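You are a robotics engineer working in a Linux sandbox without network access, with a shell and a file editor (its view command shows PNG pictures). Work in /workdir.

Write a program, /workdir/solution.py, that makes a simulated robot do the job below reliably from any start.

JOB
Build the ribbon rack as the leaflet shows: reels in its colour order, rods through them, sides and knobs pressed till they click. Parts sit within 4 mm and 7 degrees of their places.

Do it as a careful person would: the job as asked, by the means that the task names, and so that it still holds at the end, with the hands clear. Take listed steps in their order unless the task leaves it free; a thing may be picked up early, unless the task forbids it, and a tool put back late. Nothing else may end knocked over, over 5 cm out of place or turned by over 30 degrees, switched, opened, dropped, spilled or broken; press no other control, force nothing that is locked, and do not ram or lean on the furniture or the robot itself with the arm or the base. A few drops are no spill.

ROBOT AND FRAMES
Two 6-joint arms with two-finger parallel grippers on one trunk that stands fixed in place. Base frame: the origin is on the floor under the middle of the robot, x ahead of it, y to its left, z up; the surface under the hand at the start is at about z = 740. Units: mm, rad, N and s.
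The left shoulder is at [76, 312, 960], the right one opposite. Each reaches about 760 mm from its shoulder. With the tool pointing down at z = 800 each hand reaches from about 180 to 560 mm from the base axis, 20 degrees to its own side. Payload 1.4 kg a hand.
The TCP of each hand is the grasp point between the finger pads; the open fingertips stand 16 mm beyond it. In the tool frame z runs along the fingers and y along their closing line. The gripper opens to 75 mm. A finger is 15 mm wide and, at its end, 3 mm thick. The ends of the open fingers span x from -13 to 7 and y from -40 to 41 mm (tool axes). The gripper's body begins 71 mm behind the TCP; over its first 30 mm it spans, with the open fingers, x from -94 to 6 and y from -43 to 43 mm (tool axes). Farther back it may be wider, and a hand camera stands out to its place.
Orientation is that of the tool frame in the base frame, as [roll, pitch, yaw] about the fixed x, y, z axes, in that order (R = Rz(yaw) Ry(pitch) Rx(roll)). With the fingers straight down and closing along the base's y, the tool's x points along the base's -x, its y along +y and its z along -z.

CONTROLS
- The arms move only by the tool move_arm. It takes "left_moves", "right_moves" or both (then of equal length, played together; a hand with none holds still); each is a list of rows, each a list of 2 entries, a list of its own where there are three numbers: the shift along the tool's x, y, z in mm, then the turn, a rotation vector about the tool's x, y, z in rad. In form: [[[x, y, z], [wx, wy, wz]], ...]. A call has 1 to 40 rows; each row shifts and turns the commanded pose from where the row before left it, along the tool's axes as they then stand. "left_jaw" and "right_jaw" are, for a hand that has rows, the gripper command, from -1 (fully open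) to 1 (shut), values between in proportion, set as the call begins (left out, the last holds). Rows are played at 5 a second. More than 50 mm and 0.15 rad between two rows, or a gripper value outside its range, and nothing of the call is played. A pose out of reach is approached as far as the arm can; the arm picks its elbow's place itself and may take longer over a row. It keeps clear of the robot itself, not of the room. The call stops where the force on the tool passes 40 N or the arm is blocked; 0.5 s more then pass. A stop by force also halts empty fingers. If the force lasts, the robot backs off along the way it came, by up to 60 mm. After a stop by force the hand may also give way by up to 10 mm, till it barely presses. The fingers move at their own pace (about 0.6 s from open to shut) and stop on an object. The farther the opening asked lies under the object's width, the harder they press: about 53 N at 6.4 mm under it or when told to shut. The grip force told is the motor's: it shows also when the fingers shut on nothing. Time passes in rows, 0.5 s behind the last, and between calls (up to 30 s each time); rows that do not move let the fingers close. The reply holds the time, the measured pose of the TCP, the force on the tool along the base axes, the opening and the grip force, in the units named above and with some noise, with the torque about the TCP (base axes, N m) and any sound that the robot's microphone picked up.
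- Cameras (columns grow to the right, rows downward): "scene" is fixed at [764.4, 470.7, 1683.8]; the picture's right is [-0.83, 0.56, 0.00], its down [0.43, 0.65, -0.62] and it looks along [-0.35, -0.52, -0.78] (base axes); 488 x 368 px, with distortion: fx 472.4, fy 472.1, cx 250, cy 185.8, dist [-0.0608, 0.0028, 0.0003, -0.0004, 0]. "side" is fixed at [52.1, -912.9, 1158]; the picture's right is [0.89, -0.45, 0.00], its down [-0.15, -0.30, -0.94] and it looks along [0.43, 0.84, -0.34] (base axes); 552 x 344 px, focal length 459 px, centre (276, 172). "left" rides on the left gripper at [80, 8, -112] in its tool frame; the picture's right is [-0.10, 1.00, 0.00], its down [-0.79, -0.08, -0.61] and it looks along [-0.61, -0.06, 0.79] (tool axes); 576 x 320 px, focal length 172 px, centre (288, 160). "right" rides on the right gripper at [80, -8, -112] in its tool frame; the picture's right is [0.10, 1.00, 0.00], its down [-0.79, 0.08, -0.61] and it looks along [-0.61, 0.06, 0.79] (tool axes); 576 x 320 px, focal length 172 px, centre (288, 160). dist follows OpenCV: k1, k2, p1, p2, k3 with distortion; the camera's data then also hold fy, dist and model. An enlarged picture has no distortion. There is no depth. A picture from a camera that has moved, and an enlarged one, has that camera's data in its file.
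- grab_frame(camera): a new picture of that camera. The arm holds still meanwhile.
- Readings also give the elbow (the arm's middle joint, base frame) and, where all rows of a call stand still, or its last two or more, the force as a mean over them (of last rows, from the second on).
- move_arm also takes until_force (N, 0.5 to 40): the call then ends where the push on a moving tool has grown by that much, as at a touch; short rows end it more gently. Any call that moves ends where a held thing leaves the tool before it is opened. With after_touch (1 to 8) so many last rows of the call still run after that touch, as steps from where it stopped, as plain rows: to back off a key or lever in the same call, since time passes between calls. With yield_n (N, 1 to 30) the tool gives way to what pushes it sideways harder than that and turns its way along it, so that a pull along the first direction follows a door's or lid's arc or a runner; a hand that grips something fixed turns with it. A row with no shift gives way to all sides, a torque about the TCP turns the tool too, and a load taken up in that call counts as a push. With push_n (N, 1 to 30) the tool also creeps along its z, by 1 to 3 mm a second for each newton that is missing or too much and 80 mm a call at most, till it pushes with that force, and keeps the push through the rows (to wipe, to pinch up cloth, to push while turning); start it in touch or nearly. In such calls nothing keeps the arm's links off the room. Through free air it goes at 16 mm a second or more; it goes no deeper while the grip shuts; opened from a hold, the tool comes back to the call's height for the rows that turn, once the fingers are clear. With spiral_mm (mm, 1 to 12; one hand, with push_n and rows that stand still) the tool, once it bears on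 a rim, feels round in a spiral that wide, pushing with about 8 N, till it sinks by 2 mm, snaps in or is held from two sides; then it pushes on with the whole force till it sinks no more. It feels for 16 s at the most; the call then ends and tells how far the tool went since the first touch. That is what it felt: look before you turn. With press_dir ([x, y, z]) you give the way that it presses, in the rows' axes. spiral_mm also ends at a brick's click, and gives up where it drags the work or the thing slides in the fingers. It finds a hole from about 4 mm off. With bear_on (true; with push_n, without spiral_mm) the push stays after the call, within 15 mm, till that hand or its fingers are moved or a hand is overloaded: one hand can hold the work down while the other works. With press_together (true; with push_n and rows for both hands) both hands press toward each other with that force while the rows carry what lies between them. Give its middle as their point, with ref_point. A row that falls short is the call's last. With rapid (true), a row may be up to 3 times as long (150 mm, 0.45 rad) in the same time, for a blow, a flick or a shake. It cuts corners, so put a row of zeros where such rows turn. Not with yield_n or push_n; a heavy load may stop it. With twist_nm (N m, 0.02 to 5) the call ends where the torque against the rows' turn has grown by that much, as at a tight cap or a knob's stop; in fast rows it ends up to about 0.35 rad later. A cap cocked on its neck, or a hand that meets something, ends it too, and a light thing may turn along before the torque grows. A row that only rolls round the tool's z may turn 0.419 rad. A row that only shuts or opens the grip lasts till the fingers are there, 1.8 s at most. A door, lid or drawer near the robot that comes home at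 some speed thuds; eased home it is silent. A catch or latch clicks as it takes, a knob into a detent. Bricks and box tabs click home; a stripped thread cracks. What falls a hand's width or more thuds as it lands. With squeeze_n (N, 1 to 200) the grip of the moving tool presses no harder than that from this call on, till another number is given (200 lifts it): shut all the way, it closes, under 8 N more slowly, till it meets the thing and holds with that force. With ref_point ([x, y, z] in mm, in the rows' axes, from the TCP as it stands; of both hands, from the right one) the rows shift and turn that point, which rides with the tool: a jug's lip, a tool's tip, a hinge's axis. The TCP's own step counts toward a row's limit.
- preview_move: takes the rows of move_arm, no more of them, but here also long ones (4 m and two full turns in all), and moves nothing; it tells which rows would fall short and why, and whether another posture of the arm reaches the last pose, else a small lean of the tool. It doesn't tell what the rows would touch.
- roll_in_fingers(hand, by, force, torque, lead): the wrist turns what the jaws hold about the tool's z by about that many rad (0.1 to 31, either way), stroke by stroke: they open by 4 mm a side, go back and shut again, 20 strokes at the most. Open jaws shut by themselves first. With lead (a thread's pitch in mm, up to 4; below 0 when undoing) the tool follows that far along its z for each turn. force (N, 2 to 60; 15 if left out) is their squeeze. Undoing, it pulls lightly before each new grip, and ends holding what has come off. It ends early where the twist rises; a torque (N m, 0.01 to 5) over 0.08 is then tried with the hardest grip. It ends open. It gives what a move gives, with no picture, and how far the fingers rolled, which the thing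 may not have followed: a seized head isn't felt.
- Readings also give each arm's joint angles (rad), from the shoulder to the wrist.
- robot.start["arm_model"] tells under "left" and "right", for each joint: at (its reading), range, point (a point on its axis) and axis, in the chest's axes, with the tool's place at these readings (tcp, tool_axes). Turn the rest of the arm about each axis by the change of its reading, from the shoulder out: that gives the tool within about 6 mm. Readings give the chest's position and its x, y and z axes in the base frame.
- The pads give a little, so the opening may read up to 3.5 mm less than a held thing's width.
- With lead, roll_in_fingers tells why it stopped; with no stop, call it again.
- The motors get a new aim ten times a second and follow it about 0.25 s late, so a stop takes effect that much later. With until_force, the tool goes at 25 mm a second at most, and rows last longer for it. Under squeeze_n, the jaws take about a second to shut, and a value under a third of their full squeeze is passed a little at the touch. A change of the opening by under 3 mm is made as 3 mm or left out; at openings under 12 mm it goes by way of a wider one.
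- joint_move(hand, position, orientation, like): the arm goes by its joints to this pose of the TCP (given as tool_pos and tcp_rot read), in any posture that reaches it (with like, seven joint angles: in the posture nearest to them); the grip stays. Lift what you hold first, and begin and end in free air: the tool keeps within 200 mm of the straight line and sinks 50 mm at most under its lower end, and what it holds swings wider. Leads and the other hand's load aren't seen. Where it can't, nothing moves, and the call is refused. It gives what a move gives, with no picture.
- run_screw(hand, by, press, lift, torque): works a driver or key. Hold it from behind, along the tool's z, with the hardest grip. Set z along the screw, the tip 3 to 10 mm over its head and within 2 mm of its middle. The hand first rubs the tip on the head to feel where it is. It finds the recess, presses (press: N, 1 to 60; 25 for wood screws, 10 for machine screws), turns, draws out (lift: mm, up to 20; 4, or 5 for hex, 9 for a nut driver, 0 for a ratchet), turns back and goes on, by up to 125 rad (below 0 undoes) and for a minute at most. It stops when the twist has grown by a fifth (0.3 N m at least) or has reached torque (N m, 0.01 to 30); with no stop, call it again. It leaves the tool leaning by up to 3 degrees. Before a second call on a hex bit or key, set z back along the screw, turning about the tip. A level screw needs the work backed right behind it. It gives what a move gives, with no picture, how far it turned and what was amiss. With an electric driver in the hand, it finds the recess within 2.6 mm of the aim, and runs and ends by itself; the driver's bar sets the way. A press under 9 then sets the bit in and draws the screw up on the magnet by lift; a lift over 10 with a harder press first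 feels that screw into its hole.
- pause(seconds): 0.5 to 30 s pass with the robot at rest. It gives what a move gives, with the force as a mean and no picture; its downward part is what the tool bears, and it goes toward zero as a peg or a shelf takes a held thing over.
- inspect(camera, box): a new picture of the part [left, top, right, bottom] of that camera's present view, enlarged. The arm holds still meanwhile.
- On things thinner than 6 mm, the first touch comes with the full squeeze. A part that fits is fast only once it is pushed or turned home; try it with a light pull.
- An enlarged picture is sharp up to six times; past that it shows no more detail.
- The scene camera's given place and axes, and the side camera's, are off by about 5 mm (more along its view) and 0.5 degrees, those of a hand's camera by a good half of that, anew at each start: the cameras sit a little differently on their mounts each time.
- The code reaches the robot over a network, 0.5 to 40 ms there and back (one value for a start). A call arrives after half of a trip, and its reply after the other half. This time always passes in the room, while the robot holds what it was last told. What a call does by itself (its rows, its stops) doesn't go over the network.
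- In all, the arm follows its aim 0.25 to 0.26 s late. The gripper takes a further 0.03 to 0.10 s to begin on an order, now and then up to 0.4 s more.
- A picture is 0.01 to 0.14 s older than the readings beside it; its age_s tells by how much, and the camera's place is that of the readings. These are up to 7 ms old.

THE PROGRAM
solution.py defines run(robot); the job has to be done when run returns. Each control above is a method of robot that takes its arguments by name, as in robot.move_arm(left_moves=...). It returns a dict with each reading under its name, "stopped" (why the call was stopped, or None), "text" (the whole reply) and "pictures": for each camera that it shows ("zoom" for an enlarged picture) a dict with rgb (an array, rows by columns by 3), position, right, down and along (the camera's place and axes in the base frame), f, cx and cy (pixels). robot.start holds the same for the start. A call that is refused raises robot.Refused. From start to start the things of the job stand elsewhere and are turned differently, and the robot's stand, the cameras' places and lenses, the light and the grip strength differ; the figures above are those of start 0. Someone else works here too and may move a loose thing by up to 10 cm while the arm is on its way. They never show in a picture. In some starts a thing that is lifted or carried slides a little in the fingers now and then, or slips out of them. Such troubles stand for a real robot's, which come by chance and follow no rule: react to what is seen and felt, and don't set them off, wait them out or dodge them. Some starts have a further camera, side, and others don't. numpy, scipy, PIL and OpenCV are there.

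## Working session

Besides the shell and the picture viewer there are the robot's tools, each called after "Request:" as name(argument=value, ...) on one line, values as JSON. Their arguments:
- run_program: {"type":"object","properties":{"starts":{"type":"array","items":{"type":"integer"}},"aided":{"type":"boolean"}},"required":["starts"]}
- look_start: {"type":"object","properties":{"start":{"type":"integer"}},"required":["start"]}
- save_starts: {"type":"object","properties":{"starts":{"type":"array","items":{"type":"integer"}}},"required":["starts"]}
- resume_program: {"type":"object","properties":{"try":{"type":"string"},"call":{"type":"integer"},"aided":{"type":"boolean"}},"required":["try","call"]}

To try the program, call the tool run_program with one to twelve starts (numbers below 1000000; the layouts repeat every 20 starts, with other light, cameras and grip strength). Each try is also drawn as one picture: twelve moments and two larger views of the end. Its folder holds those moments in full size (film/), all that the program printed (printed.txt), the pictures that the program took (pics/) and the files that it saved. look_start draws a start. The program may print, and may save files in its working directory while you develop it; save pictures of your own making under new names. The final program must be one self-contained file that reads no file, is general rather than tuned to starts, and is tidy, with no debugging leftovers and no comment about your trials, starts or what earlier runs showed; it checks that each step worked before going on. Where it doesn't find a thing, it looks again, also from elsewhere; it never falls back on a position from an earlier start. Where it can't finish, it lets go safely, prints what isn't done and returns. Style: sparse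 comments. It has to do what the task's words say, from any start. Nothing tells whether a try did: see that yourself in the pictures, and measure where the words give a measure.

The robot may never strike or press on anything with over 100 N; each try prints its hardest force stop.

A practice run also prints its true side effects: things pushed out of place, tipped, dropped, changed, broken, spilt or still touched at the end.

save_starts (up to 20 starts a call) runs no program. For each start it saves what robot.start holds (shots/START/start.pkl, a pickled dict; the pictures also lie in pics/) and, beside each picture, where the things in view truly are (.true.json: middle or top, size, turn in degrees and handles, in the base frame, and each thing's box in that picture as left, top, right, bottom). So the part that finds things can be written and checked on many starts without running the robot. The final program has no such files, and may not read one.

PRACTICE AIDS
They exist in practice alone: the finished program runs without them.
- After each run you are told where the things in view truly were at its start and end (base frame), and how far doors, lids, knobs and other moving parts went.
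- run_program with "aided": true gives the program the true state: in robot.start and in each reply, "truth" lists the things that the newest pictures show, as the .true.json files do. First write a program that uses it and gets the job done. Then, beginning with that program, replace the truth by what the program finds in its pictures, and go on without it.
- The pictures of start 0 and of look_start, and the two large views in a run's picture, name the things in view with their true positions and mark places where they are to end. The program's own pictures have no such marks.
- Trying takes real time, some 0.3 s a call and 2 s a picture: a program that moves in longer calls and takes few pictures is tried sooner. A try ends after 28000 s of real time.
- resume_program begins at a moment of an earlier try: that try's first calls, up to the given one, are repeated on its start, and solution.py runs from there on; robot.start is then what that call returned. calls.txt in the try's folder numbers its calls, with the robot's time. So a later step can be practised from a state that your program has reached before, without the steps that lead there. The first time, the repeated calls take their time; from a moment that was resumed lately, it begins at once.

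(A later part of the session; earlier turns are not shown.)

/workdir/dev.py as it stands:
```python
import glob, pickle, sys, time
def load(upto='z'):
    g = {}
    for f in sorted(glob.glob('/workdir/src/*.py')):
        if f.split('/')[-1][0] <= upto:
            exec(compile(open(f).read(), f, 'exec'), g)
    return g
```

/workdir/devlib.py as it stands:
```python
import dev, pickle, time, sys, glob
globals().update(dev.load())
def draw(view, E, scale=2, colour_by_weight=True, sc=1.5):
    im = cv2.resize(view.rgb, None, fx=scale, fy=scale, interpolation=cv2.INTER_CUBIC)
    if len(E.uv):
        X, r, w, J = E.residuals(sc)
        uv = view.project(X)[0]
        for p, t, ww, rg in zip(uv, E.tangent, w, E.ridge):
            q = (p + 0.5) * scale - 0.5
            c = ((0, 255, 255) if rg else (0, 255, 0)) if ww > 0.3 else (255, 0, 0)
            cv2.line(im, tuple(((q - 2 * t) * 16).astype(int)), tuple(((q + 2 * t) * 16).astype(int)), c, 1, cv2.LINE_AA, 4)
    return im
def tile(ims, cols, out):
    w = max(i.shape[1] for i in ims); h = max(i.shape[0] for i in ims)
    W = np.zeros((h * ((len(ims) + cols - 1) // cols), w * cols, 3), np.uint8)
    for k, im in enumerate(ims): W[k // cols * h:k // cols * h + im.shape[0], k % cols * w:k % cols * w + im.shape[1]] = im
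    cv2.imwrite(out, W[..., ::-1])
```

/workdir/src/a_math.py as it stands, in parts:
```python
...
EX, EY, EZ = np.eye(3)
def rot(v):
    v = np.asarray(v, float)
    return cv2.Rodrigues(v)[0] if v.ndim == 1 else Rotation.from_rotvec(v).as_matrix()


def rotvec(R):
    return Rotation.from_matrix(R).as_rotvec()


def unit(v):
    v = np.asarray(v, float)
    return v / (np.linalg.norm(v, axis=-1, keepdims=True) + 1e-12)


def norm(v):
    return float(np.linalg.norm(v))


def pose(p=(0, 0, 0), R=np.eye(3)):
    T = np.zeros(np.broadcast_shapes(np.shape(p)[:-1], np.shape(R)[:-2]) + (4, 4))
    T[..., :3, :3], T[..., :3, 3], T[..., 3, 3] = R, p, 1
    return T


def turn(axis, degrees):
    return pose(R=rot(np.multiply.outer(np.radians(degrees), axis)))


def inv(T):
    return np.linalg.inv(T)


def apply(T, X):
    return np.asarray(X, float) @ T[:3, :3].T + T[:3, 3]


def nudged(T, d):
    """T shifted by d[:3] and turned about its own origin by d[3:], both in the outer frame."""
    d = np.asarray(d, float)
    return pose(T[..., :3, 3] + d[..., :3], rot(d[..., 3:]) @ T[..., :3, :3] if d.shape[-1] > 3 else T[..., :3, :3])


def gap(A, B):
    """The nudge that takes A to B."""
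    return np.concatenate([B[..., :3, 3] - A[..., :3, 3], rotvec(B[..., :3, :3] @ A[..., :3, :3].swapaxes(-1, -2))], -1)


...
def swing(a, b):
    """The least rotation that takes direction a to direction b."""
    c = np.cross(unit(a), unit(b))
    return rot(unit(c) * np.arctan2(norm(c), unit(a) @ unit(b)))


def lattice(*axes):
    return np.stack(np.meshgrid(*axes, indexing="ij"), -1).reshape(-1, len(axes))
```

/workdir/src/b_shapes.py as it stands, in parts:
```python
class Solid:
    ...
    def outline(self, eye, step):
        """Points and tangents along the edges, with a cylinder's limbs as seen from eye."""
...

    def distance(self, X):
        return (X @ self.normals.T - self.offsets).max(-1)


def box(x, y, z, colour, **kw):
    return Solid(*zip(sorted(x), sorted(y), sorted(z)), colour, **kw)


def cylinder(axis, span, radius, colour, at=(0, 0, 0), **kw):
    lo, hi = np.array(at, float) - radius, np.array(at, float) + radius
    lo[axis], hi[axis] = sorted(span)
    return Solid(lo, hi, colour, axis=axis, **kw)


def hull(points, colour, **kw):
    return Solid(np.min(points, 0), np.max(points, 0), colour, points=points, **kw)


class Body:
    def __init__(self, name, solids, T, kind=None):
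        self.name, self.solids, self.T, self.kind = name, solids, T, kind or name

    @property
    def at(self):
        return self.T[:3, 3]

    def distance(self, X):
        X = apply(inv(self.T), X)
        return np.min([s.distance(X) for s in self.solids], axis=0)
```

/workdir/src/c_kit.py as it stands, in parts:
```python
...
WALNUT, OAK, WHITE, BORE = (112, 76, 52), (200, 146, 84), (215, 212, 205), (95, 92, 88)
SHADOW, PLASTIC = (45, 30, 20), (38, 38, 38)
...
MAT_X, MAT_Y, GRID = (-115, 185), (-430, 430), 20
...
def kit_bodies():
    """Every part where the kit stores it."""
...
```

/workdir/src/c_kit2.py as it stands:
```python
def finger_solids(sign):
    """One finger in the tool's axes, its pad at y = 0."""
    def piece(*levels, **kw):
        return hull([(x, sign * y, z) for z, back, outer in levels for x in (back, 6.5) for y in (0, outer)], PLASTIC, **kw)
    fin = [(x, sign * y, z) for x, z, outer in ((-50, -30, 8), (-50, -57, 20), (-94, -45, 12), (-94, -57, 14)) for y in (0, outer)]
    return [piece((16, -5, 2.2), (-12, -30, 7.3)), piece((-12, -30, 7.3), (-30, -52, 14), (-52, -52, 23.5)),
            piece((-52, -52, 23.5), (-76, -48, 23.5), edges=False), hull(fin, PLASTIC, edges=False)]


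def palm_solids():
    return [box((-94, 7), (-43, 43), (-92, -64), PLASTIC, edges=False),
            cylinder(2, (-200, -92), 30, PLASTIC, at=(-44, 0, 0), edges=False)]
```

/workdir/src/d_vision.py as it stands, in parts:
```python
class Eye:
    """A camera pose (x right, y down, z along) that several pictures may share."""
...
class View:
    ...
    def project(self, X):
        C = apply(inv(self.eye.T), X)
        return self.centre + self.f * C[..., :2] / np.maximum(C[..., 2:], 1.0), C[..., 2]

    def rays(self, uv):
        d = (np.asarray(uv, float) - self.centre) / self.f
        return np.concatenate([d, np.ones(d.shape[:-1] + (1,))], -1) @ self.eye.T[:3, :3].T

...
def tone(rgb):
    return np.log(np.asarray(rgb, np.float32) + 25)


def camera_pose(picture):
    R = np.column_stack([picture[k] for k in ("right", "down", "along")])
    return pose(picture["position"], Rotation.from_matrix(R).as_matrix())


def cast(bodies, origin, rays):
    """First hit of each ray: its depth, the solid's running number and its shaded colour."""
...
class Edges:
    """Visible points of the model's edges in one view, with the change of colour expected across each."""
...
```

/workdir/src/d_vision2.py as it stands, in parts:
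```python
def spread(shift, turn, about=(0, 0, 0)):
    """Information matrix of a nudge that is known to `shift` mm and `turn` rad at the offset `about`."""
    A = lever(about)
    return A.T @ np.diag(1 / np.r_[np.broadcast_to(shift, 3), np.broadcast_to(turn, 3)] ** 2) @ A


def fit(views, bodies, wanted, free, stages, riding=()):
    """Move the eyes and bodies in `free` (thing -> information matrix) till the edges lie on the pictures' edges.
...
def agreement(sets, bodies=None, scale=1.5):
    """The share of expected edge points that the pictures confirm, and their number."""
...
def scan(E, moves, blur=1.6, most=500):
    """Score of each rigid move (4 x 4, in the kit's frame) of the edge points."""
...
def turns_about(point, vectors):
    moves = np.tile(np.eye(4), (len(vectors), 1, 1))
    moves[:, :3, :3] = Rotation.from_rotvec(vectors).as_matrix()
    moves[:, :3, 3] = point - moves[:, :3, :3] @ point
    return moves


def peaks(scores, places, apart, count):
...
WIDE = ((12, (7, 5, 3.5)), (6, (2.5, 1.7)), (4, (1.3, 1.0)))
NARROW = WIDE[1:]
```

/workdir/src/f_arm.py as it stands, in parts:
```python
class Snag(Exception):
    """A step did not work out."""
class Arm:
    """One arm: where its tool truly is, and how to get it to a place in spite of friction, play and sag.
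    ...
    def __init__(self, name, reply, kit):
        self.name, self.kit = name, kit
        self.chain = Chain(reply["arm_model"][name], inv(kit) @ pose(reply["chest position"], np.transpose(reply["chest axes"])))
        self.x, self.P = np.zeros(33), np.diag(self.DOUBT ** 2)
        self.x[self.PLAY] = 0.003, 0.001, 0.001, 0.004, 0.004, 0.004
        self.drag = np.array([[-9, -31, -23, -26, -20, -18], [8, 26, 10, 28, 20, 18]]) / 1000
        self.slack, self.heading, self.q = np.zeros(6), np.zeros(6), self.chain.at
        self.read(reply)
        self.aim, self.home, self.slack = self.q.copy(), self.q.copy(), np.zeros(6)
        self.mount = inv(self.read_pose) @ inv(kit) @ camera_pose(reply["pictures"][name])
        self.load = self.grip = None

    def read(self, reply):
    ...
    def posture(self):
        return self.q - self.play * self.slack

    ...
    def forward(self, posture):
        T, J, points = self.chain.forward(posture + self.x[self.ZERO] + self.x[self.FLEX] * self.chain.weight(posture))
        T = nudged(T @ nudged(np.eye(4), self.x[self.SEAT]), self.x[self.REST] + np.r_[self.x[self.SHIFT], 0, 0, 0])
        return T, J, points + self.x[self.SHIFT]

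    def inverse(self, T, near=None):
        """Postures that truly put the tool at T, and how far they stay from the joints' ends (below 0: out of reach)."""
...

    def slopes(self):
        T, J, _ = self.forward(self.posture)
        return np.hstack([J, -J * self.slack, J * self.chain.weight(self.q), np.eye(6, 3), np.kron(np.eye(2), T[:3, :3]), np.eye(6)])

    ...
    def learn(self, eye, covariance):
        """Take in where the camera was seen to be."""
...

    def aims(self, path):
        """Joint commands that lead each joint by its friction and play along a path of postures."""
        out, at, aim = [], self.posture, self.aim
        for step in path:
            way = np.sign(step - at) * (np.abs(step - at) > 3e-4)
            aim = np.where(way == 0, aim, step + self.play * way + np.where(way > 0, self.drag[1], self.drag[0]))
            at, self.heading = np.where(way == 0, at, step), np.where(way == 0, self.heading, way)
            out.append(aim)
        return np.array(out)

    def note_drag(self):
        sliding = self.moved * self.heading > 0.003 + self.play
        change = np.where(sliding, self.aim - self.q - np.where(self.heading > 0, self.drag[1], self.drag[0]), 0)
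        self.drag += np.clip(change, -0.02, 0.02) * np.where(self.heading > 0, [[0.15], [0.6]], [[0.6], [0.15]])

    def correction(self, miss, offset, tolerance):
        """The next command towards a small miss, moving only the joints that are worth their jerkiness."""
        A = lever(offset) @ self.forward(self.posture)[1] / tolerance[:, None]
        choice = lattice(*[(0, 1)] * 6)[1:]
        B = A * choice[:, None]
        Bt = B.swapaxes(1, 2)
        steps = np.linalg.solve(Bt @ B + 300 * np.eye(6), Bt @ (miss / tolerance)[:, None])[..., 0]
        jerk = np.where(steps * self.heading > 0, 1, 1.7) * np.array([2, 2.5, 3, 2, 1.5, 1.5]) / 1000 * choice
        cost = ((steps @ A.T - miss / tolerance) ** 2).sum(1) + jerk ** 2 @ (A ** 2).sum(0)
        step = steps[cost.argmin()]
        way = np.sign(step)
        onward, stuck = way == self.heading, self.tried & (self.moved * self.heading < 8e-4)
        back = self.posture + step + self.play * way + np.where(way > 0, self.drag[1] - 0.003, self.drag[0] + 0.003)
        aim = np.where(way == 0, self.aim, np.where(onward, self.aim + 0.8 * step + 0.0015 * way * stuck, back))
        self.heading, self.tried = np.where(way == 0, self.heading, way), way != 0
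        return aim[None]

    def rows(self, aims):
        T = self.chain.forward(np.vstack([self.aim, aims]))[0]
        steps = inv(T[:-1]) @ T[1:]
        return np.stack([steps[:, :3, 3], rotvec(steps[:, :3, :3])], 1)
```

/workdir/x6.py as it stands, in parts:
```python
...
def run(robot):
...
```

View /workdir/v/a.png

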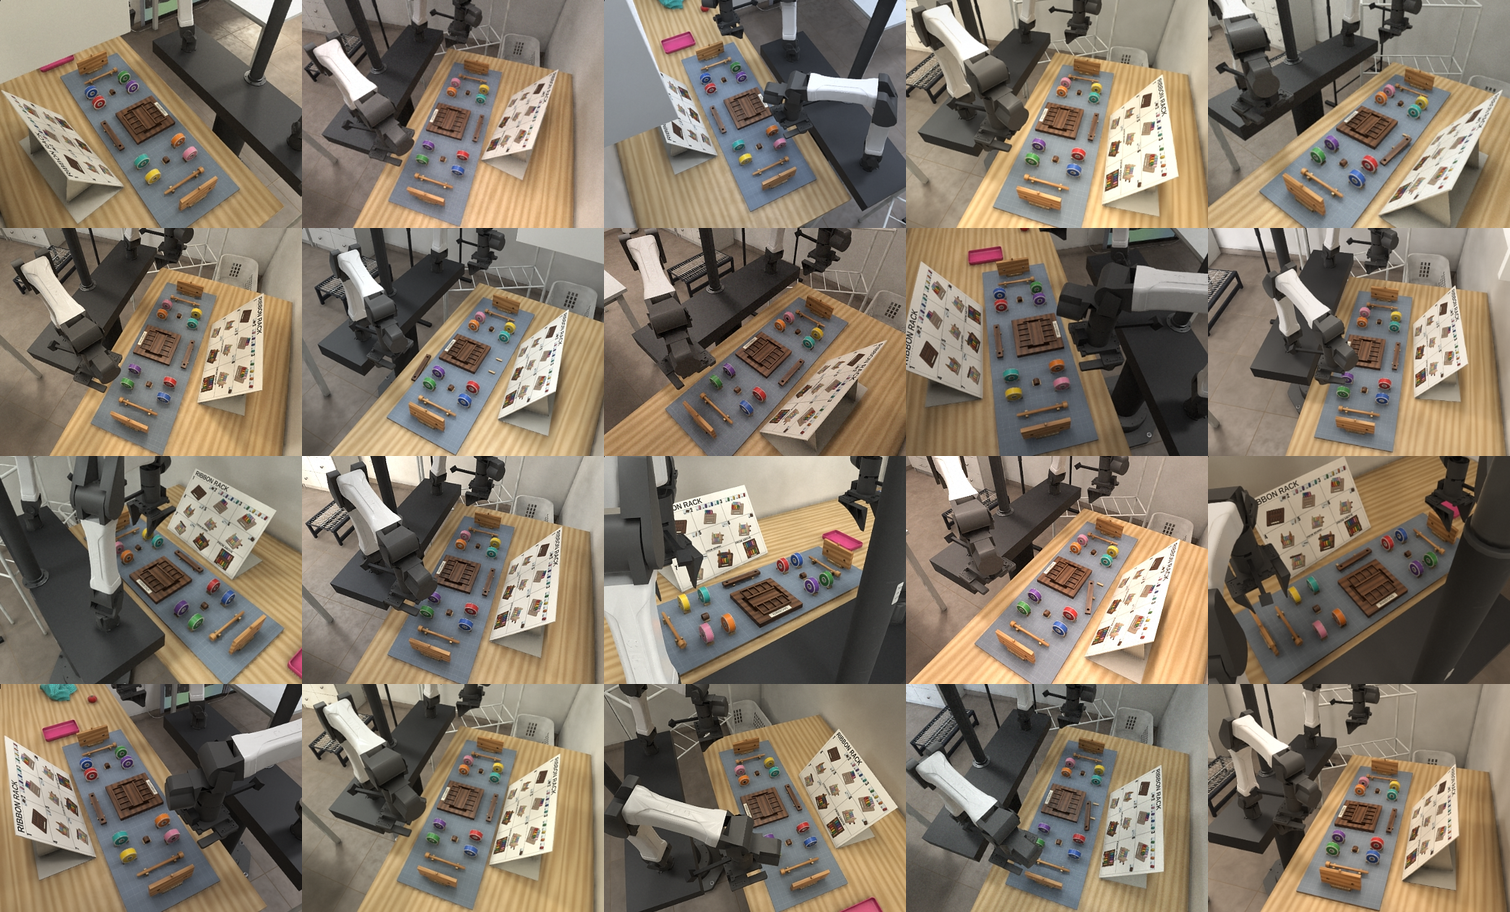

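```bash
cd /workdir && cat > src/d_vision3.py <<'EOF'
def locate(view, bodies, wanted, doubt, riding=()):
    """Find the eye when it may be turned by `doubt` rad from where it is thought to be."""
    eye, start = view.eye, view.eye.T
    held = {body: inv(start) @ body.T for body in riding}
    step = max(2.4 / view.f, doubt / 12)
    steps = np.arange(-doubt, doubt + 1e-6, step)
    turns = lattice(steps, steps, np.linspace(-0.7, 0.7, 2 * int(doubt / 0.04) + 3) * doubt) @ start[:3, :3].T
    moves = turns_about(start[:3, 3], turns)
    scores = scan(Edges(view, bodies, wanted, grid=False), moves, max(1.6, 0.6 * step * view.f))
    found = []
    for i in peaks(scores, turns, 3 * step, 3):
        eye.T = inv(moves[i]) @ start
        for body, T in held.items():
            body.T = eye.T @ T
        sets, _ = fit([view], bodies, wanted, {eye: spread(15, 0.1)}, WIDE, dict.fromkeys(riding, eye))
        found.append((agreement(sets)[0], eye.T))
        if found[-1][0] > 0.55:
            break
    score, eye.T = max(found, key=lambda f: f[0])
    for body, T in held.items():
        body.T = eye.T @ T
    return score


def find_kit(picture, bodies, height, cell=8, half=480):
    """The kit's pose in the base frame, the camera's in the kit's, and how well the picture bears them out."""
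    camera = camera_pose(picture)
    view = View(picture, Eye(camera))
    xs, ys = np.arange(-half, 900 + half, cell), np.arange(-600 - half, 600 + half, cell)
    uv, depth = view.project(lattice(xs, ys, [height + 10]).reshape(len(xs), len(ys), 3))
    uv = np.where(depth[..., None] > 100, uv, -1e3).astype(np.float32)
    plan = cv2.remap(cv2.GaussianBlur(view.tone, (0, 0), 1.2), uv[..., 0], uv[..., 1], cv2.INTER_LINEAR,
                     borderValue=view.tone.mean((0, 1)).tolist())
    span = np.arange(-half, half + 1, cell)
    spots = lattice(span, span, [0])
    drawn = tone(cast(bodies, 5000 * EZ, spots - 5000 * EZ)[2]).reshape(len(span), len(span), 3)
    within = (np.abs(spots[:, :2] - (np.mean(MAT_X), 0)) < (np.ptp(MAT_X) / 2 + 25, MAT_Y[1] + 25)).all(1)
    within = within.reshape(len(span), -1).astype(np.float32)
    hue = np.array([[0.4, 0.4, 0.4], [1.5, 0, -1.5], [-1, 2, -1]], np.float32).T
    plan, drawn = plan @ hue, cv2.GaussianBlur(drawn, (0, 0), 0.8) @ hue
    guesses = []
    for yaw in range(0, 360, 4):
        M = cv2.getRotationMatrix2D((half / cell, half / cell), yaw, 1)
        mask = cv2.warpAffine(within, M, within.shape)[..., None]
        turned = cv2.warpAffine(drawn, M, within.shape)
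        match = cv2.matchTemplate(plan, (turned - (turned * mask).sum((0, 1)) / mask.sum()) * mask, cv2.TM_CCORR)
        i, j = np.unravel_index(match.argmax(), match.shape)
        guesses.append((match.max(), pose((xs[i] + half, ys[j] + half, height)) @ turn(EZ, yaw)))
    found = []
    for _, guess in sorted(guesses, key=lambda g: -g[0])[:2]:
        view.eye.T = inv(guess) @ camera
        found.append((locate(view, bodies, bodies, 0.025), view.eye.T))
    score, eye = max(found, key=lambda f: f[0])
    kit = camera @ inv(eye)
    return pose(kit[:3, 3], swing(kit[:3, 2], EZ) @ kit[:3, :3]), eye, score
EOF
cat > t12.py <<'EOF'
from devlib import *
np.set_printoptions(suppress=True, linewidth=200, precision=1, floatmode='fixed')
for s in range(20):
    st=pickle.load(open(f'shots/{s}/start.pkl','rb')); out=[]
    import json
    tr=[x for c in ('scene','side','left','right') for x in (lambda j: j if isinstance(j,list) else j.get('things',[]))(json.load(open(f'shots/{s}/pics/000_{c}.true.json'))) if x['name']=='rack base'][0]
    for c in ('scene','side'):
        t=time.time(); K,eye,sc=find_kit(st['pictures'][c],list(kit_bodies().values()),750)
        out.append(f"{c} {K[:3,3]-np.array(tr.get('centre',tr.get('middle')))-[4,0,-13]} yaw {np.degrees(rotvec(K[:3,:3])[2]):.1f} sc {sc:.2f} {time.time()-t:.1f}s")
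    print(s,*out)
EOF
python3 t12.py
```

```text
0 scene [ 3.5 -6.7  1.8] yaw 0.1 sc 0.83 0.8s side [-3.6  1.5  6.1] yaw -0.1 sc 0.83 0.8s
1 scene [ -1.2   9.3 -12.6] yaw 0.5 sc 0.76 0.8s side [ 5.7 -4.9 -4.5] yaw -0.2 sc 0.83 0.8s
2 scene [-11.0 -13.1   9.8] yaw -0.3 sc 0.74 0.8s side [10.7  2.6  1.3] yaw -0.0 sc 0.67 0.7s
3 scene [ 3.3  7.0 -0.0] yaw -0.2 sc 0.79 0.7s side [ 2.5  1.0 -2.1] yaw -0.1 sc 0.79 0.8s
4 scene [-5.4 11.0 -6.9] yaw 0.1 sc 0.80 0.8s side [ 2.0 -2.5  0.4] yaw -0.3 sc 0.72 0.8s
5 scene [11.7  4.6 12.0] yaw -0.6 sc 0.76 0.8s side [-0.9  3.5  1.5] yaw 0.0 sc 0.69 1.0s
6 scene [-8.6 -3.1  1.7] yaw 0.0 sc 0.77 0.8s side [-6.1  8.3 -1.6] yaw 0.2 sc 0.72 0.8s
7 scene [ 4.4 -3.3  9.6] yaw -0.0 sc 0.81 0.8s side [ 2.5 -5.2 -2.9] yaw -1.2 sc 0.50 1.1s
8 scene [ 4.3 -3.7  4.8] yaw 0.0 sc 0.80 0.8s side [-4.7 -4.6 -2.7] yaw 0.1 sc 0.85 0.8s
9 scene [12.6 -4.3 -7.2] yaw -0.1 sc 0.76 0.8s side [1.2 0.1 2.1] yaw -0.1 sc 0.82 1.0s
10 scene [ 3.8 -4.0  3.5] yaw -0.0 sc 0.73 0.7s side [3.9 2.4 0.8] yaw -0.5 sc 0.70 0.7s
11 scene [-6.0 13.8 -4.1] yaw -0.3 sc 0.74 0.7s side [ 6.3  2.3 -0.7] yaw -0.2 sc 0.70 0.7s
12 scene [ 0.7 -6.6 -2.9] yaw 0.1 sc 0.72 0.8s side [-0.3 -9.4  0.3] yaw -0.0 sc 0.89 0.8s
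13 scene [ 1.0 12.8  0.0] yaw -0.6 sc 0.77 0.8s side [ 7.3  1.2 -4.9] yaw -0.0 sc 0.50 1.1s
14 scene [-4.7  0.0 -2.8] yaw 0.4 sc 0.73 0.8s side [3.4 1.9 2.0] yaw -0.0 sc 0.75 0.8s
15 scene [ 1.2 -0.4  5.4] yaw -0.0 sc 0.82 0.8s side [ 0.2 -2.1  6.6] yaw -0.1 sc 0.82 0.9s
16 scene [ 2.7 15.4  8.9] yaw 0.0 sc 0.73 0.7s side [-7.4  0.3  2.9] yaw 0.2 sc 0.81 0.8s
17 scene [ 6.0 -6.7 -1.7] yaw 0.4 sc 0.72 0.7s side [1.6 9.6 1.4] yaw 0.2 sc 0.82 0.8s
18 scene [-1.3 -2.3 -4.7] yaw 0.4 sc 0.69 0.8s side [-6.6 -0.2 -1.8] yaw 0.3 sc 0.66 1.0s
19 scene [ -3.4  -6.1 -10.9] yaw 0.5 sc 0.82 0.8s side [2.8 0.3 2.7] yaw -0.1 sc 0.86 0.8s
```

```bash
cd /workdir && python3 - <<'EOF'
s=open('src/b_shapes.py').read()
s=s[:s.index('class Body:')]+'''class Body:
    def __init__(self, name, solids, T, kind=None):
        self.name, self.solids, self.T, self.kind = name, solids, T, kind or name
        self.lo, self.hi = np.array([s.lo for s in solids]), np.array([s.hi for s in solids])
        self.skin = np.vstack([s.skin() for s in solids])
        self.middle = (self.lo.min(0) + self.hi.max(0)) / 2
        self.reach = norm(self.hi.max(0) - self.middle)

    @property
    def at(self):
        return self.T[:3, 3]

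    def distance(self, X, limit):
        """Roughly the least distance of the points from the body, if it is under the limit."""
        X = (X - self.at) @ self.T[:3, :3]
        if len(X):
            for i in np.flatnonzero(((X.min(0) < self.hi + limit) & (X.max(0) > self.lo - limit)).all(1)):
                limit = min(limit, self.solids[i].distance(X).min())
        return limit


def clearance(these, those, limit=20):
    for a in these:
        skin = apply(a.T, a.skin)
        for b in those:
            if norm(apply(a.T, a.middle) - apply(b.T, b.middle)) < a.reach + b.reach + limit:
                limit = b.distance(skin, limit)
                limit = a.distance(apply(b.T, b.skin), limit)
    return limit
'''
s=s.replace('''    def distance(self, X):
        return (X @ self.normals.T - self.offsets).max(-1)
''','''    def skin(self):
        """Points along the edges, for telling what comes near what."""
        if self.reach > 400:
            return np.zeros((0, 3))
        return np.vstack([self.outline(self.mid + 1e3 * w, 2 + self.reach / 10)[0] for w in
                          ([EZ] if self.axis is None else np.delete(np.eye(3), self.axis, 0))])

    def distance(self, X):
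        return (X @ self.normals.T - self.offsets).max(-1)
''')
open('src/b_shapes.py','w').write(s)
s=open('src/c_kit2.py').read()
s=s[:s.index('def palm_solids')]+'''def palm_solids():
    return [box((-94, 7), (-43, 43), (-92, -64), PLASTIC, edges=False),
            cylinder(2, (-200, -92), 32, PLASTIC, at=(-44, 0, 0), edges=False)]


def camera_solids(y):
    cube = lattice((-14, 14), (-14, 14), (-26, 2)) @ rot(-0.66 * EY).T + (80, y, -112)
    stick = [(x, y + dy, z + dz) for x, z in ((-14, -150), (85, -130)) for dy in (-8, 8) for dz in (-9, 9)]
    return [hull(cube, PLASTIC, edges=False), hull(stick, PLASTIC, edges=False)]
'''
open('src/c_kit2.py','w').write(s)
EOF
cat > t13.py <<'EOF'
from devlib import *
# leaflet corners in kit frame from several fixed views
ims=[]
for s in (0,4,7,10,17,19):
    st=pickle.load(open(f'shots/{s}/start.pkl','rb')); B=list(kit_bodies().values())
    K,eye,sc=find_kit(st['pictures']['scene'],B,750); v=View(st['pictures']['scene'],Eye(eye))
    im=v.rgb.copy()
    P=np.array([(215,-200,-10),(215,200,-10),(370,200,225),(370,-200,225)])
    cv2.polylines(im,[(v.project(P)[0]*16).astype(np.int32)],True,(255,0,0),1,cv2.LINE_AA,4); ims.append(im)
tile(ims,3,'v/a.png')
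EOF
python3 t13.py
```

```text
(no output)
```

View /workdir/v/a.png

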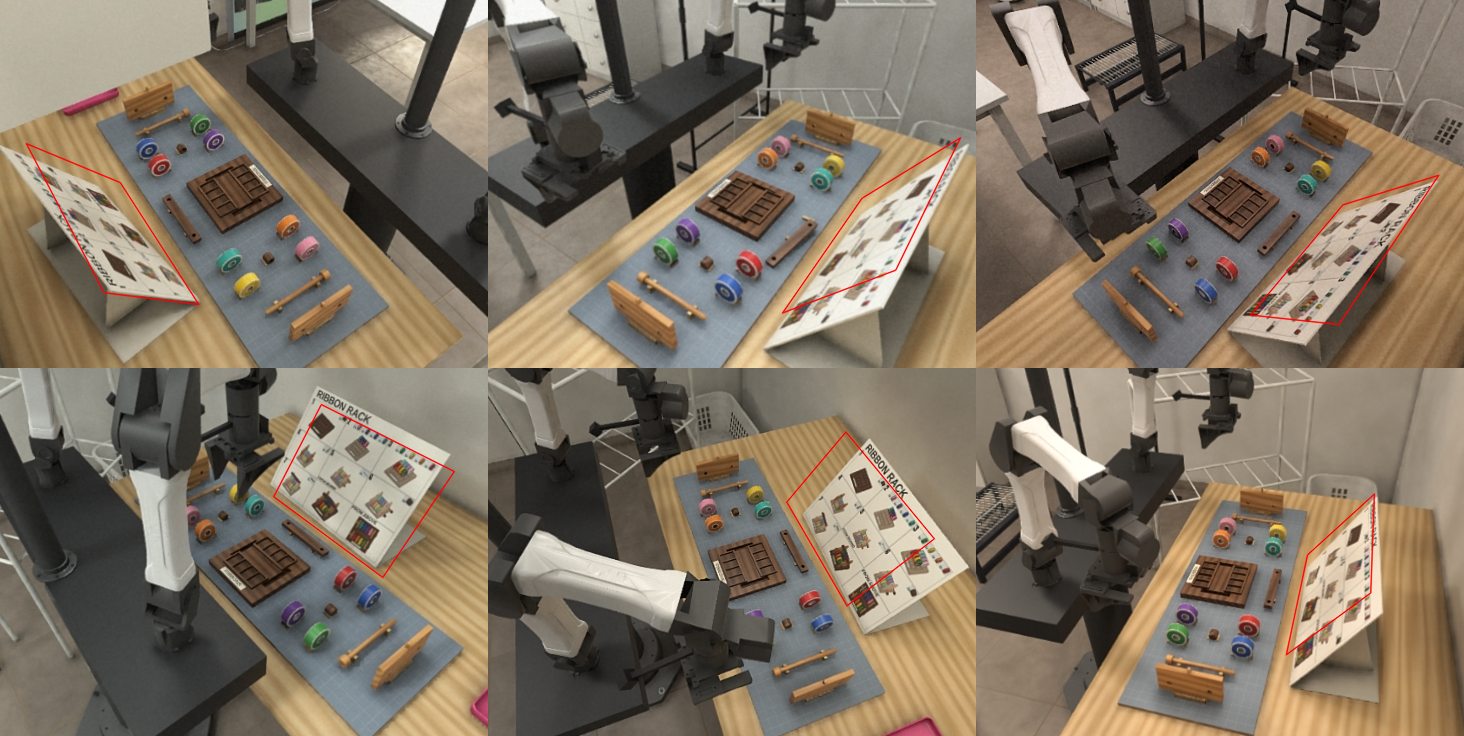

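```bash
cd /workdir && python3 - <<'EOF'
from devlib import *
np.set_printoptions(suppress=True, precision=0)
def tri(obs):
    A=np.zeros((3,3)); b=np.zeros(3)
    for s,uv in obs:
        p=pickle.load(open(f'shots/{s}/start.pkl','rb'))['pictures']['scene']; v=View(p,Eye(camera_pose(p))); d=unit(v.rays(uv)); M=np.eye(3)-np.outer(d,d); A+=M; b+=M@v.eye.T[:3,3]
    return np.linalg.solve(A,b)
print('top -y',tri([(0,(248,65)),(4,(35,207)),(10,(265,277))]),'bottom',tri([(0,(248,83)),(4,(42,226)),(10,(265,304))]))
print('top +y',tri([(4,(302,57)),(7,(316,58)),(17,(112,70))]))
EOF
```

```text
top -y [ 167. -434.  870.] bottom [ 161. -439.  805.]
top +y [209. 414. 893.]
```

```bash
cd /workdir && python3 - <<'EOF'
s=open('src/f_arm.py').read()
a=s.index('    def correction(self'); b=s.index('    def rows(self')
s=s[:a]+s[b:]
s=s.replace('''        self.load = self.grip = None
''','''        self.fingers = [Body("finger", finger_solids(g), pose()) for g in (-1, 1)]
        self.palm = Body("palm", palm_solids() + camera_solids(self.mount[1, 3]), pose())
        lengths = np.linalg.norm(np.diff(self.chain.point[1:4], axis=0), axis=1)
        self.links = [Body("link", [cylinder(2, (-35, n + 35), 42, PLASTIC, edges=False)], pose()) for n in (*lengths, 74)]
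        self.load = self.grip = None
''')
s=s.replace('''    def slopes(self):''','''    def hand(self, tool=None, opening=None):
        """The hand's bodies, placed at that pose."""
        self.palm.T = self.tool if tool is None else tool
        for g, finger in zip((-0.5, 0.5), self.fingers):
            finger.T = self.palm.T @ pose(EY * g * (self.opening if opening is None else opening))
        return self.fingers + [self.palm]

    def limb(self, posture=None):
        """The links' bodies, placed at that posture."""
        tool, _, points = self.forward(self.posture if posture is None else posture)
        joints = [*points[1:4], apply(tool, (-45, 0, -166))]
        for link, a, b in zip(self.links, joints, joints[1:]):
            link.T = pose(a, swing(EZ, b - a))
        return self.links

    def slopes(self):''')
s=s.replace('''        return np.stack([steps[:, :3, 3], rotvec(steps[:, :3, :3])], 1)''','''        return np.stack([steps[:, :3, 3], rotvec(steps[:, :3, :3])], 1)''')
open('src/f_arm.py','w').write(s)
EOF
cat > src/g_cell.py <<'EOF'
MAT_HEIGHT, WIDEST = 750, 75
DOWN = turn(EY, 180)


def ease(n):
    return (1 - np.cos(np.pi * np.arange(1, n + 1) / n)) / 2


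class Cell:
    """The robot and what it knows of the kit, all in the kit's frame."""

    def __init__(self, robot):
        self.robot, self.parts, self.heard = robot, kit_bodies(), []
        self.base = self.parts["base"]
        self.kit, eye = self.find_kit()
        self.scene = Eye(eye)
        self.arms = [Arm(name, robot.start, self.kit) for name in ("left", "right")]
        easel = [(x, y, z) for x, z in ((200, -10), (340, 250), (480, 250), (480, -10)) for y in (-350, 350)]
        self.keep_out = [Body("leaflet", [hull(easel, WHITE, edges=False)], pose()),
                         Body("trunk", [box((-150, 180), (-450, 450), (790, 885), PLASTIC, edges=False),
                                        box((-150, 60), (-60, 60), (885, 1500), PLASTIC, edges=False)], inv(self.kit))]

    def find_kit(self):
        picture = self.robot.start["pictures"]["scene"]
        for _ in range(3):
            kit, eye, score = find_kit(picture, list(self.parts.values()), MAT_HEIGHT)
            if score > 0.45:
                return kit, eye
            picture = self.robot.grab_frame(camera="scene")["pictures"]["scene"]
        raise Snag("the kit is not in sight")

    def other(self, arm):
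        return self.arms[arm is self.arms[0]]

    def call(self, control, **settings):
        reply = getattr(self.robot, control)(**settings)
        for arm in self.arms:
            arm.read(reply)
            if arm.load:
                arm.load.T = arm.tool @ arm.grip
        return reply

    # Seeing

    def picture(self, camera, eye, at=None, zoom=1):
        if zoom == 1:
            return View(self.robot.grab_frame(camera=camera)["pictures"][camera], eye)
        whole = View(self.robot.start["pictures"][camera], eye)
        half = np.rint(whole.size / zoom / 2)
        middle = np.rint(np.clip(whole.project(at)[0], half, whole.size - half))
        box = [int(v) for v in np.r_[middle - half, middle + half]]
        return View(self.robot.inspect(camera=camera, box=box)["pictures"]["zoom"], eye)

    def look(self, arm, loose=(), at=None, zoom=1):
        """Learn from the hand's camera where the hand is and where the `loose` bodies (body -> information) are.

        Returns how well the picture bears out each of them.
        """
        loose, eye = dict(loose), Eye(arm.tool @ arm.mount)
        view = self.picture(arm.name, eye, at, zoom)
        riding = arm.hand() + ([arm.load] if arm.load else [])
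        wanted = list(self.parts.values())
        bodies = wanted + arm.hand() + self.other(arm).hand() + self.other(arm).limb()
        anchors = [b for b in wanted if b not in riding]
        doubt = np.sqrt(np.diag(arm.doubt()))
        doubt = 2 * doubt[3:].max() + doubt[:3].max() / 150
        for wide in (doubt, 0.15):
            if wide * view.f > 6:
                locate(view, bodies, anchors, min(wide, 0.16), riding)
            sets, _ = fit([view], bodies, anchors, {eye: spread(5, 0.03)}, WIDE, dict.fromkeys(riding, eye))
            if agreement(sets)[0] > 0.45:
                break
        else:
            self.call("pause", seconds=0.5)
            raise Snag(f"the {arm.name} hand does not know its way")
        sets, C = fit([view], bodies, wanted, {eye: spread(3, 0.02), **loose}, WIDE if loose else NARROW, dict.fromkeys(riding, eye))
        if arm.load:
            arm.grip = arm.mount @ inv(eye.T) @ arm.load.T
        arm.learn(eye.T, C[eye])
        if arm.load:
            arm.load.T = arm.tool @ arm.grip
        self.last = view, sets, C
        return {body: agreement(sets, [body])[0] for body in loose}

    def seat_camera(self, arm):
        """Find how the camera truly sits on the hand, from the fingers that it sees."""
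        information = spread(4, 0.003)
        backdrop = Body("backdrop", [box((-5e3, 5e3), (-5e3, 5e3), (300, 400), (190, 190, 190), edges=False)], pose())
        for opening in (30, WIDEST):
            self.jaws(arm, opening)
            eye = Eye(arm.mount)
            view = self.picture(arm.name, eye, (0, 0, -10), 2)
            sets, C = fit([view], arm.hand(pose()) + [backdrop], arm.fingers, {eye: information}, ((20, (12, 8)),) + WIDE)
            if agreement(sets)[0] > 0.3:
                arm.mount, information = eye.T, np.linalg.inv(C[eye] + np.diag([0.3] * 3 + [0.002] * 3) ** 2)

    # Moving

    def play(self, aims, free=True, **settings):
        """Play joint commands (arm -> rows of angles), in as many rows and calls as the robot needs."""
        strides = [(np.linalg.norm(arm.rows(a), axis=2) / (46, 0.14)).max(1) for arm, a in aims.items()]
        cuts = np.max(strides, 0).astype(int) + 1
        aims = {arm: np.vstack([np.linspace(p, q, n + 1)[1:] for p, q, n in zip(np.vstack([arm.aim, a]), a, cuts)])
                for arm, a in aims.items()}
        for i in range(0, cuts.sum(), 40):
            reply = self.call("move_arm", **{arm.name + "_moves": arm.rows(a[i:i + 40]).tolist() for arm, a in aims.items()}, **settings)
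            for arm, a in aims.items():
                arm.aim = a[i:i + 40][-1]
            if reply["stopped"] or "out of reach" in reply["text"]:
                for arm in aims:
                    self.relax(arm)
                raise Snag("a move was cut short: " + str(reply["stopped"] or "out of reach"))
        for arm in aims if free else ():
            arm.note_drag()
        return reply

    def relax(self, arm):
        """Tell the arm to be where it is, which also makes its command known again."""
        T = self.kit @ arm.chain.forward(arm.q)[0]
        arm.aim = arm.q.copy()
        self.call("joint_move", hand=arm.name, position=T[:3, 3].tolist(),
                  orientation=Rotation.from_matrix(T[:3, :3]).as_euler("xyz").tolist(),
                  like=np.insert(arm.q, 2, 0).tolist())

    def jaws(self, arm, opening, squeeze=200):
        self.play({arm: np.array([arm.aim] * 3)}, False, squeeze_n=squeeze,
                  **{arm.name + "_jaw": float(np.clip(1 - 2 * opening / WIDEST, -1, 1))})

    def line(self, arm, goal, pace):
        d = gap(arm.tool, goal)
        n = int(max(norm(d[:3]), 250 * norm(d[3:])) * 1.4 / pace) + 2
        path, room = arm.inverse(nudged(arm.tool, ease(n)[:, None] * d), arm.posture)
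        if room.min() < -0.3:
            raise Snag(f"the {arm.name} hand cannot get there")
        return path

    def glide(self, arm, goal, pace=12, free=True):
        self.play({arm: arm.aims(self.line(arm, goal, pace))}, free)

    def run_up(self, arm, goal, back, free=True):
        """Back off and come in again: joints with friction make no small steps, but they end a run well."""
        (end, start), room = arm.inverse(np.array([goal, nudged(goal, back)]), arm.posture)
        if room.min() < -0.3:
            raise Snag(f"the {arm.name} hand cannot get there")
        lead, miss = start - end, end - arm.posture
        idle = np.abs(lead) < 0.008
        right = idle & (np.abs(miss) < (0.0008, 0.001, 0.001, 0.002, 0.002, 0.004))
        way = np.where(arm.heading == 0, np.sign(miss), arm.heading)
        share = np.array([1, 1, 0.8, 0.6, 0.4, 0.2, 0])[:, None]
        path = end + np.where(idle, -0.012 * way * np.maximum(share - 0.3, 0) / 0.7, lead * share)
        aims = arm.aims(np.where(right, arm.posture, path))
        arm.run = np.where(right, 0, path[-1] - path[0])
        self.play({arm: aims}, False)
        if free:
            arm.note_drag(arm.run)

    def settle(self, arm, goal, back, tolerance, point=(0, 0, 0), tries=6):
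        """Bring a point of the tool to its place within the tolerance, which is tighter across `back` than along it."""
        for _ in range(tries):
            miss = apply(goal, point) - apply(arm.tool, point)
            along = miss @ unit(back)
            if max(norm(miss - along * unit(back)), abs(along) / 2.5, 50 * norm(gap(arm.tool, goal)[3:])) < tolerance:
                return True
            self.run_up(arm, goal, back)
        return False

    def obstacles(self, arm, but=()):
        others = [b for b in self.parts.values() if b is not arm.load and b not in but]
        return others + self.keep_out + self.other(arm).hand() + self.other(arm).limb()

    def room_at(self, arm, posture, obstacles, opening=None, limit=20):
        """The gap between the arm with its load and all else."""
        tool = arm.forward(posture)[0]
        moving = arm.hand(tool, opening) + arm.limb(posture)[1:]
        if arm.load:
            arm.load.T = tool @ arm.grip
            moving.append(arm.load)
        least = clearance(moving, obstacles, limit)
        if arm.load:
            arm.load.T = arm.tool @ arm.grip
        return least

    def raised(self, arm, posture, height):
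        tool = arm.forward(posture)[0]
        if tool[2, 3] >= height:
            return posture
        inward = unit((arm.chain.point[0] - tool[:3, 3]) * (1, 1, 0))
        up = nudged(tool, (height - tool[2, 3]) * EZ + np.outer((0, 20, 40, 80, -20, -50), inward))
        postures, room = arm.inverse(up, posture)
        return postures[(room > 0).argmax()]

    def travel(self, arm, end):
        """Go to a posture by the lowest way that keeps clear of everything."""
        obstacles = self.obstacles(arm)
        margin = 9 + 1.5 * np.sqrt(np.diag(arm.doubt())[:3].max())
        ends = [self.room_at(arm, p, obstacles, limit=margin) for p in (arm.posture, end)]
        best = None
        for height in (0, 100, 125, 150, 180, 220, 270):
            stops = [arm.posture, self.raised(arm, arm.posture, height), self.raised(arm, end, height), end]
            path = []
            for a, b in zip(stops, stops[1:]):
                reach = np.abs((b - a) * (500, 500, 400, 300, 300, 250)).max()
                path += list(a + ease(int(reach / 25) + 2)[:, None] * (b - a)) if reach > 1 else []
            if not path:
                return
            points = arm.forward(np.array([arm.posture] + path))[0][:, :3, 3]
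            needs = np.minimum(margin, np.min([e - 1.5 + 0.1 * np.linalg.norm(points[1:] - p, axis=1)
                                               for e, p in zip(ends, points[[0, -1]])], 0))
            lack = max(need - self.room_at(arm, p, obstacles, limit=margin) for p, need in zip(path, needs))
            if best is None or lack < best[0] - 1:
                best = lack, path
            if lack <= 0:
                break
        if best[0] > margin - 3:
            raise Snag(f"the {arm.name} arm has no clear way")
        self.play({arm: arm.aims(best[1])})

    def park(self, arm):
        side = np.sign((self.kit @ arm.chain.tool)[1, 3] - 0) if False else (1 if arm.name == "left" else -1)
        spot = inv(self.kit) @ pose((270, side * 430, 1010)) @ DOWN
        if norm(arm.tool[:3, 3] - spot[:3, 3]) > 40:
            self.travel(arm, arm.inverse(spot)[0])
EOF
python3 - <<'EOF'
s=open('/workdir/src/g_cell.py').read()
s=s.replace('''        side = np.sign((self.kit @ arm.chain.tool)[1, 3] - 0) if False else (1 if arm.name == "left" else -1)
        spot = inv(self.kit) @ pose((270, side * 430, 1010)) @ DOWN''','''        spot = inv(self.kit) @ pose((270, 430 if arm.name == "left" else -430, 1010)) @ DOWN''')
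s=s.replace('''        aims = arm.aims(np.where(right, arm.posture, path))
        arm.run = np.where(right, 0, path[-1] - path[0])
        self.play({arm: aims}, False)
        if free:
            arm.note_drag(arm.run)''','''        self.play({arm: arm.aims(np.where(right, arm.posture, path))}, free)''')
open('/workdir/src/g_cell.py','w').write(s)
s=open('/workdir/src/f_arm.py').read()
a=s.index('    def aims(self'); b=s.index('    def rows(self')
s=s[:a]+'''    def aims(self, path):
        """Joint commands that lead each joint by its friction and play along a path of postures."""
        out, at, aim, self.run = [], self.posture, self.aim, np.zeros(6)
        for step in path:
            way = np.sign(step - at) * (np.abs(step - at) > 3e-4)
            aim = np.where(way == 0, aim, step + self.play * way + np.where(way > 0, self.drag[1], self.drag[0]))
            self.run = np.where(way == 0, self.run, self.run * (way == self.heading) + np.abs(step - at))
            at, self.heading = np.where(way == 0, at, step), np.where(way == 0, self.heading, way)
            out.append(aim)
        return np.array(out)

    def note_drag(self):
        """Learn how far each joint trails its command, from those that have just made a run."""
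        change = (self.aim - self.q - np.where(self.heading > 0, self.drag[1], self.drag[0])) * (self.run > 0.007)
        self.drag += np.clip(change, -0.02, 0.02) * np.where(self.heading > 0, [[0.15], [0.6]], [[0.6], [0.15]])
        self.slack = np.where(self.run > 0.007, self.heading, self.slack)

'''+s[b:]
s=s.replace("self.slack, self.heading, self.q = np.zeros(6), np.zeros(6), self.chain.at","self.slack, self.heading, self.run, self.q = np.zeros(6), np.zeros(6), np.zeros(6), self.chain.at")
s=s.replace("self.aim, self.home, self.slack = self.q.copy(), self.q.copy(), np.zeros(6)","self.aim, self.slack = self.q.copy(), np.zeros(6)")
open('/workdir/src/f_arm.py','w').write(s)
EOF
```

```text
(no output)
```

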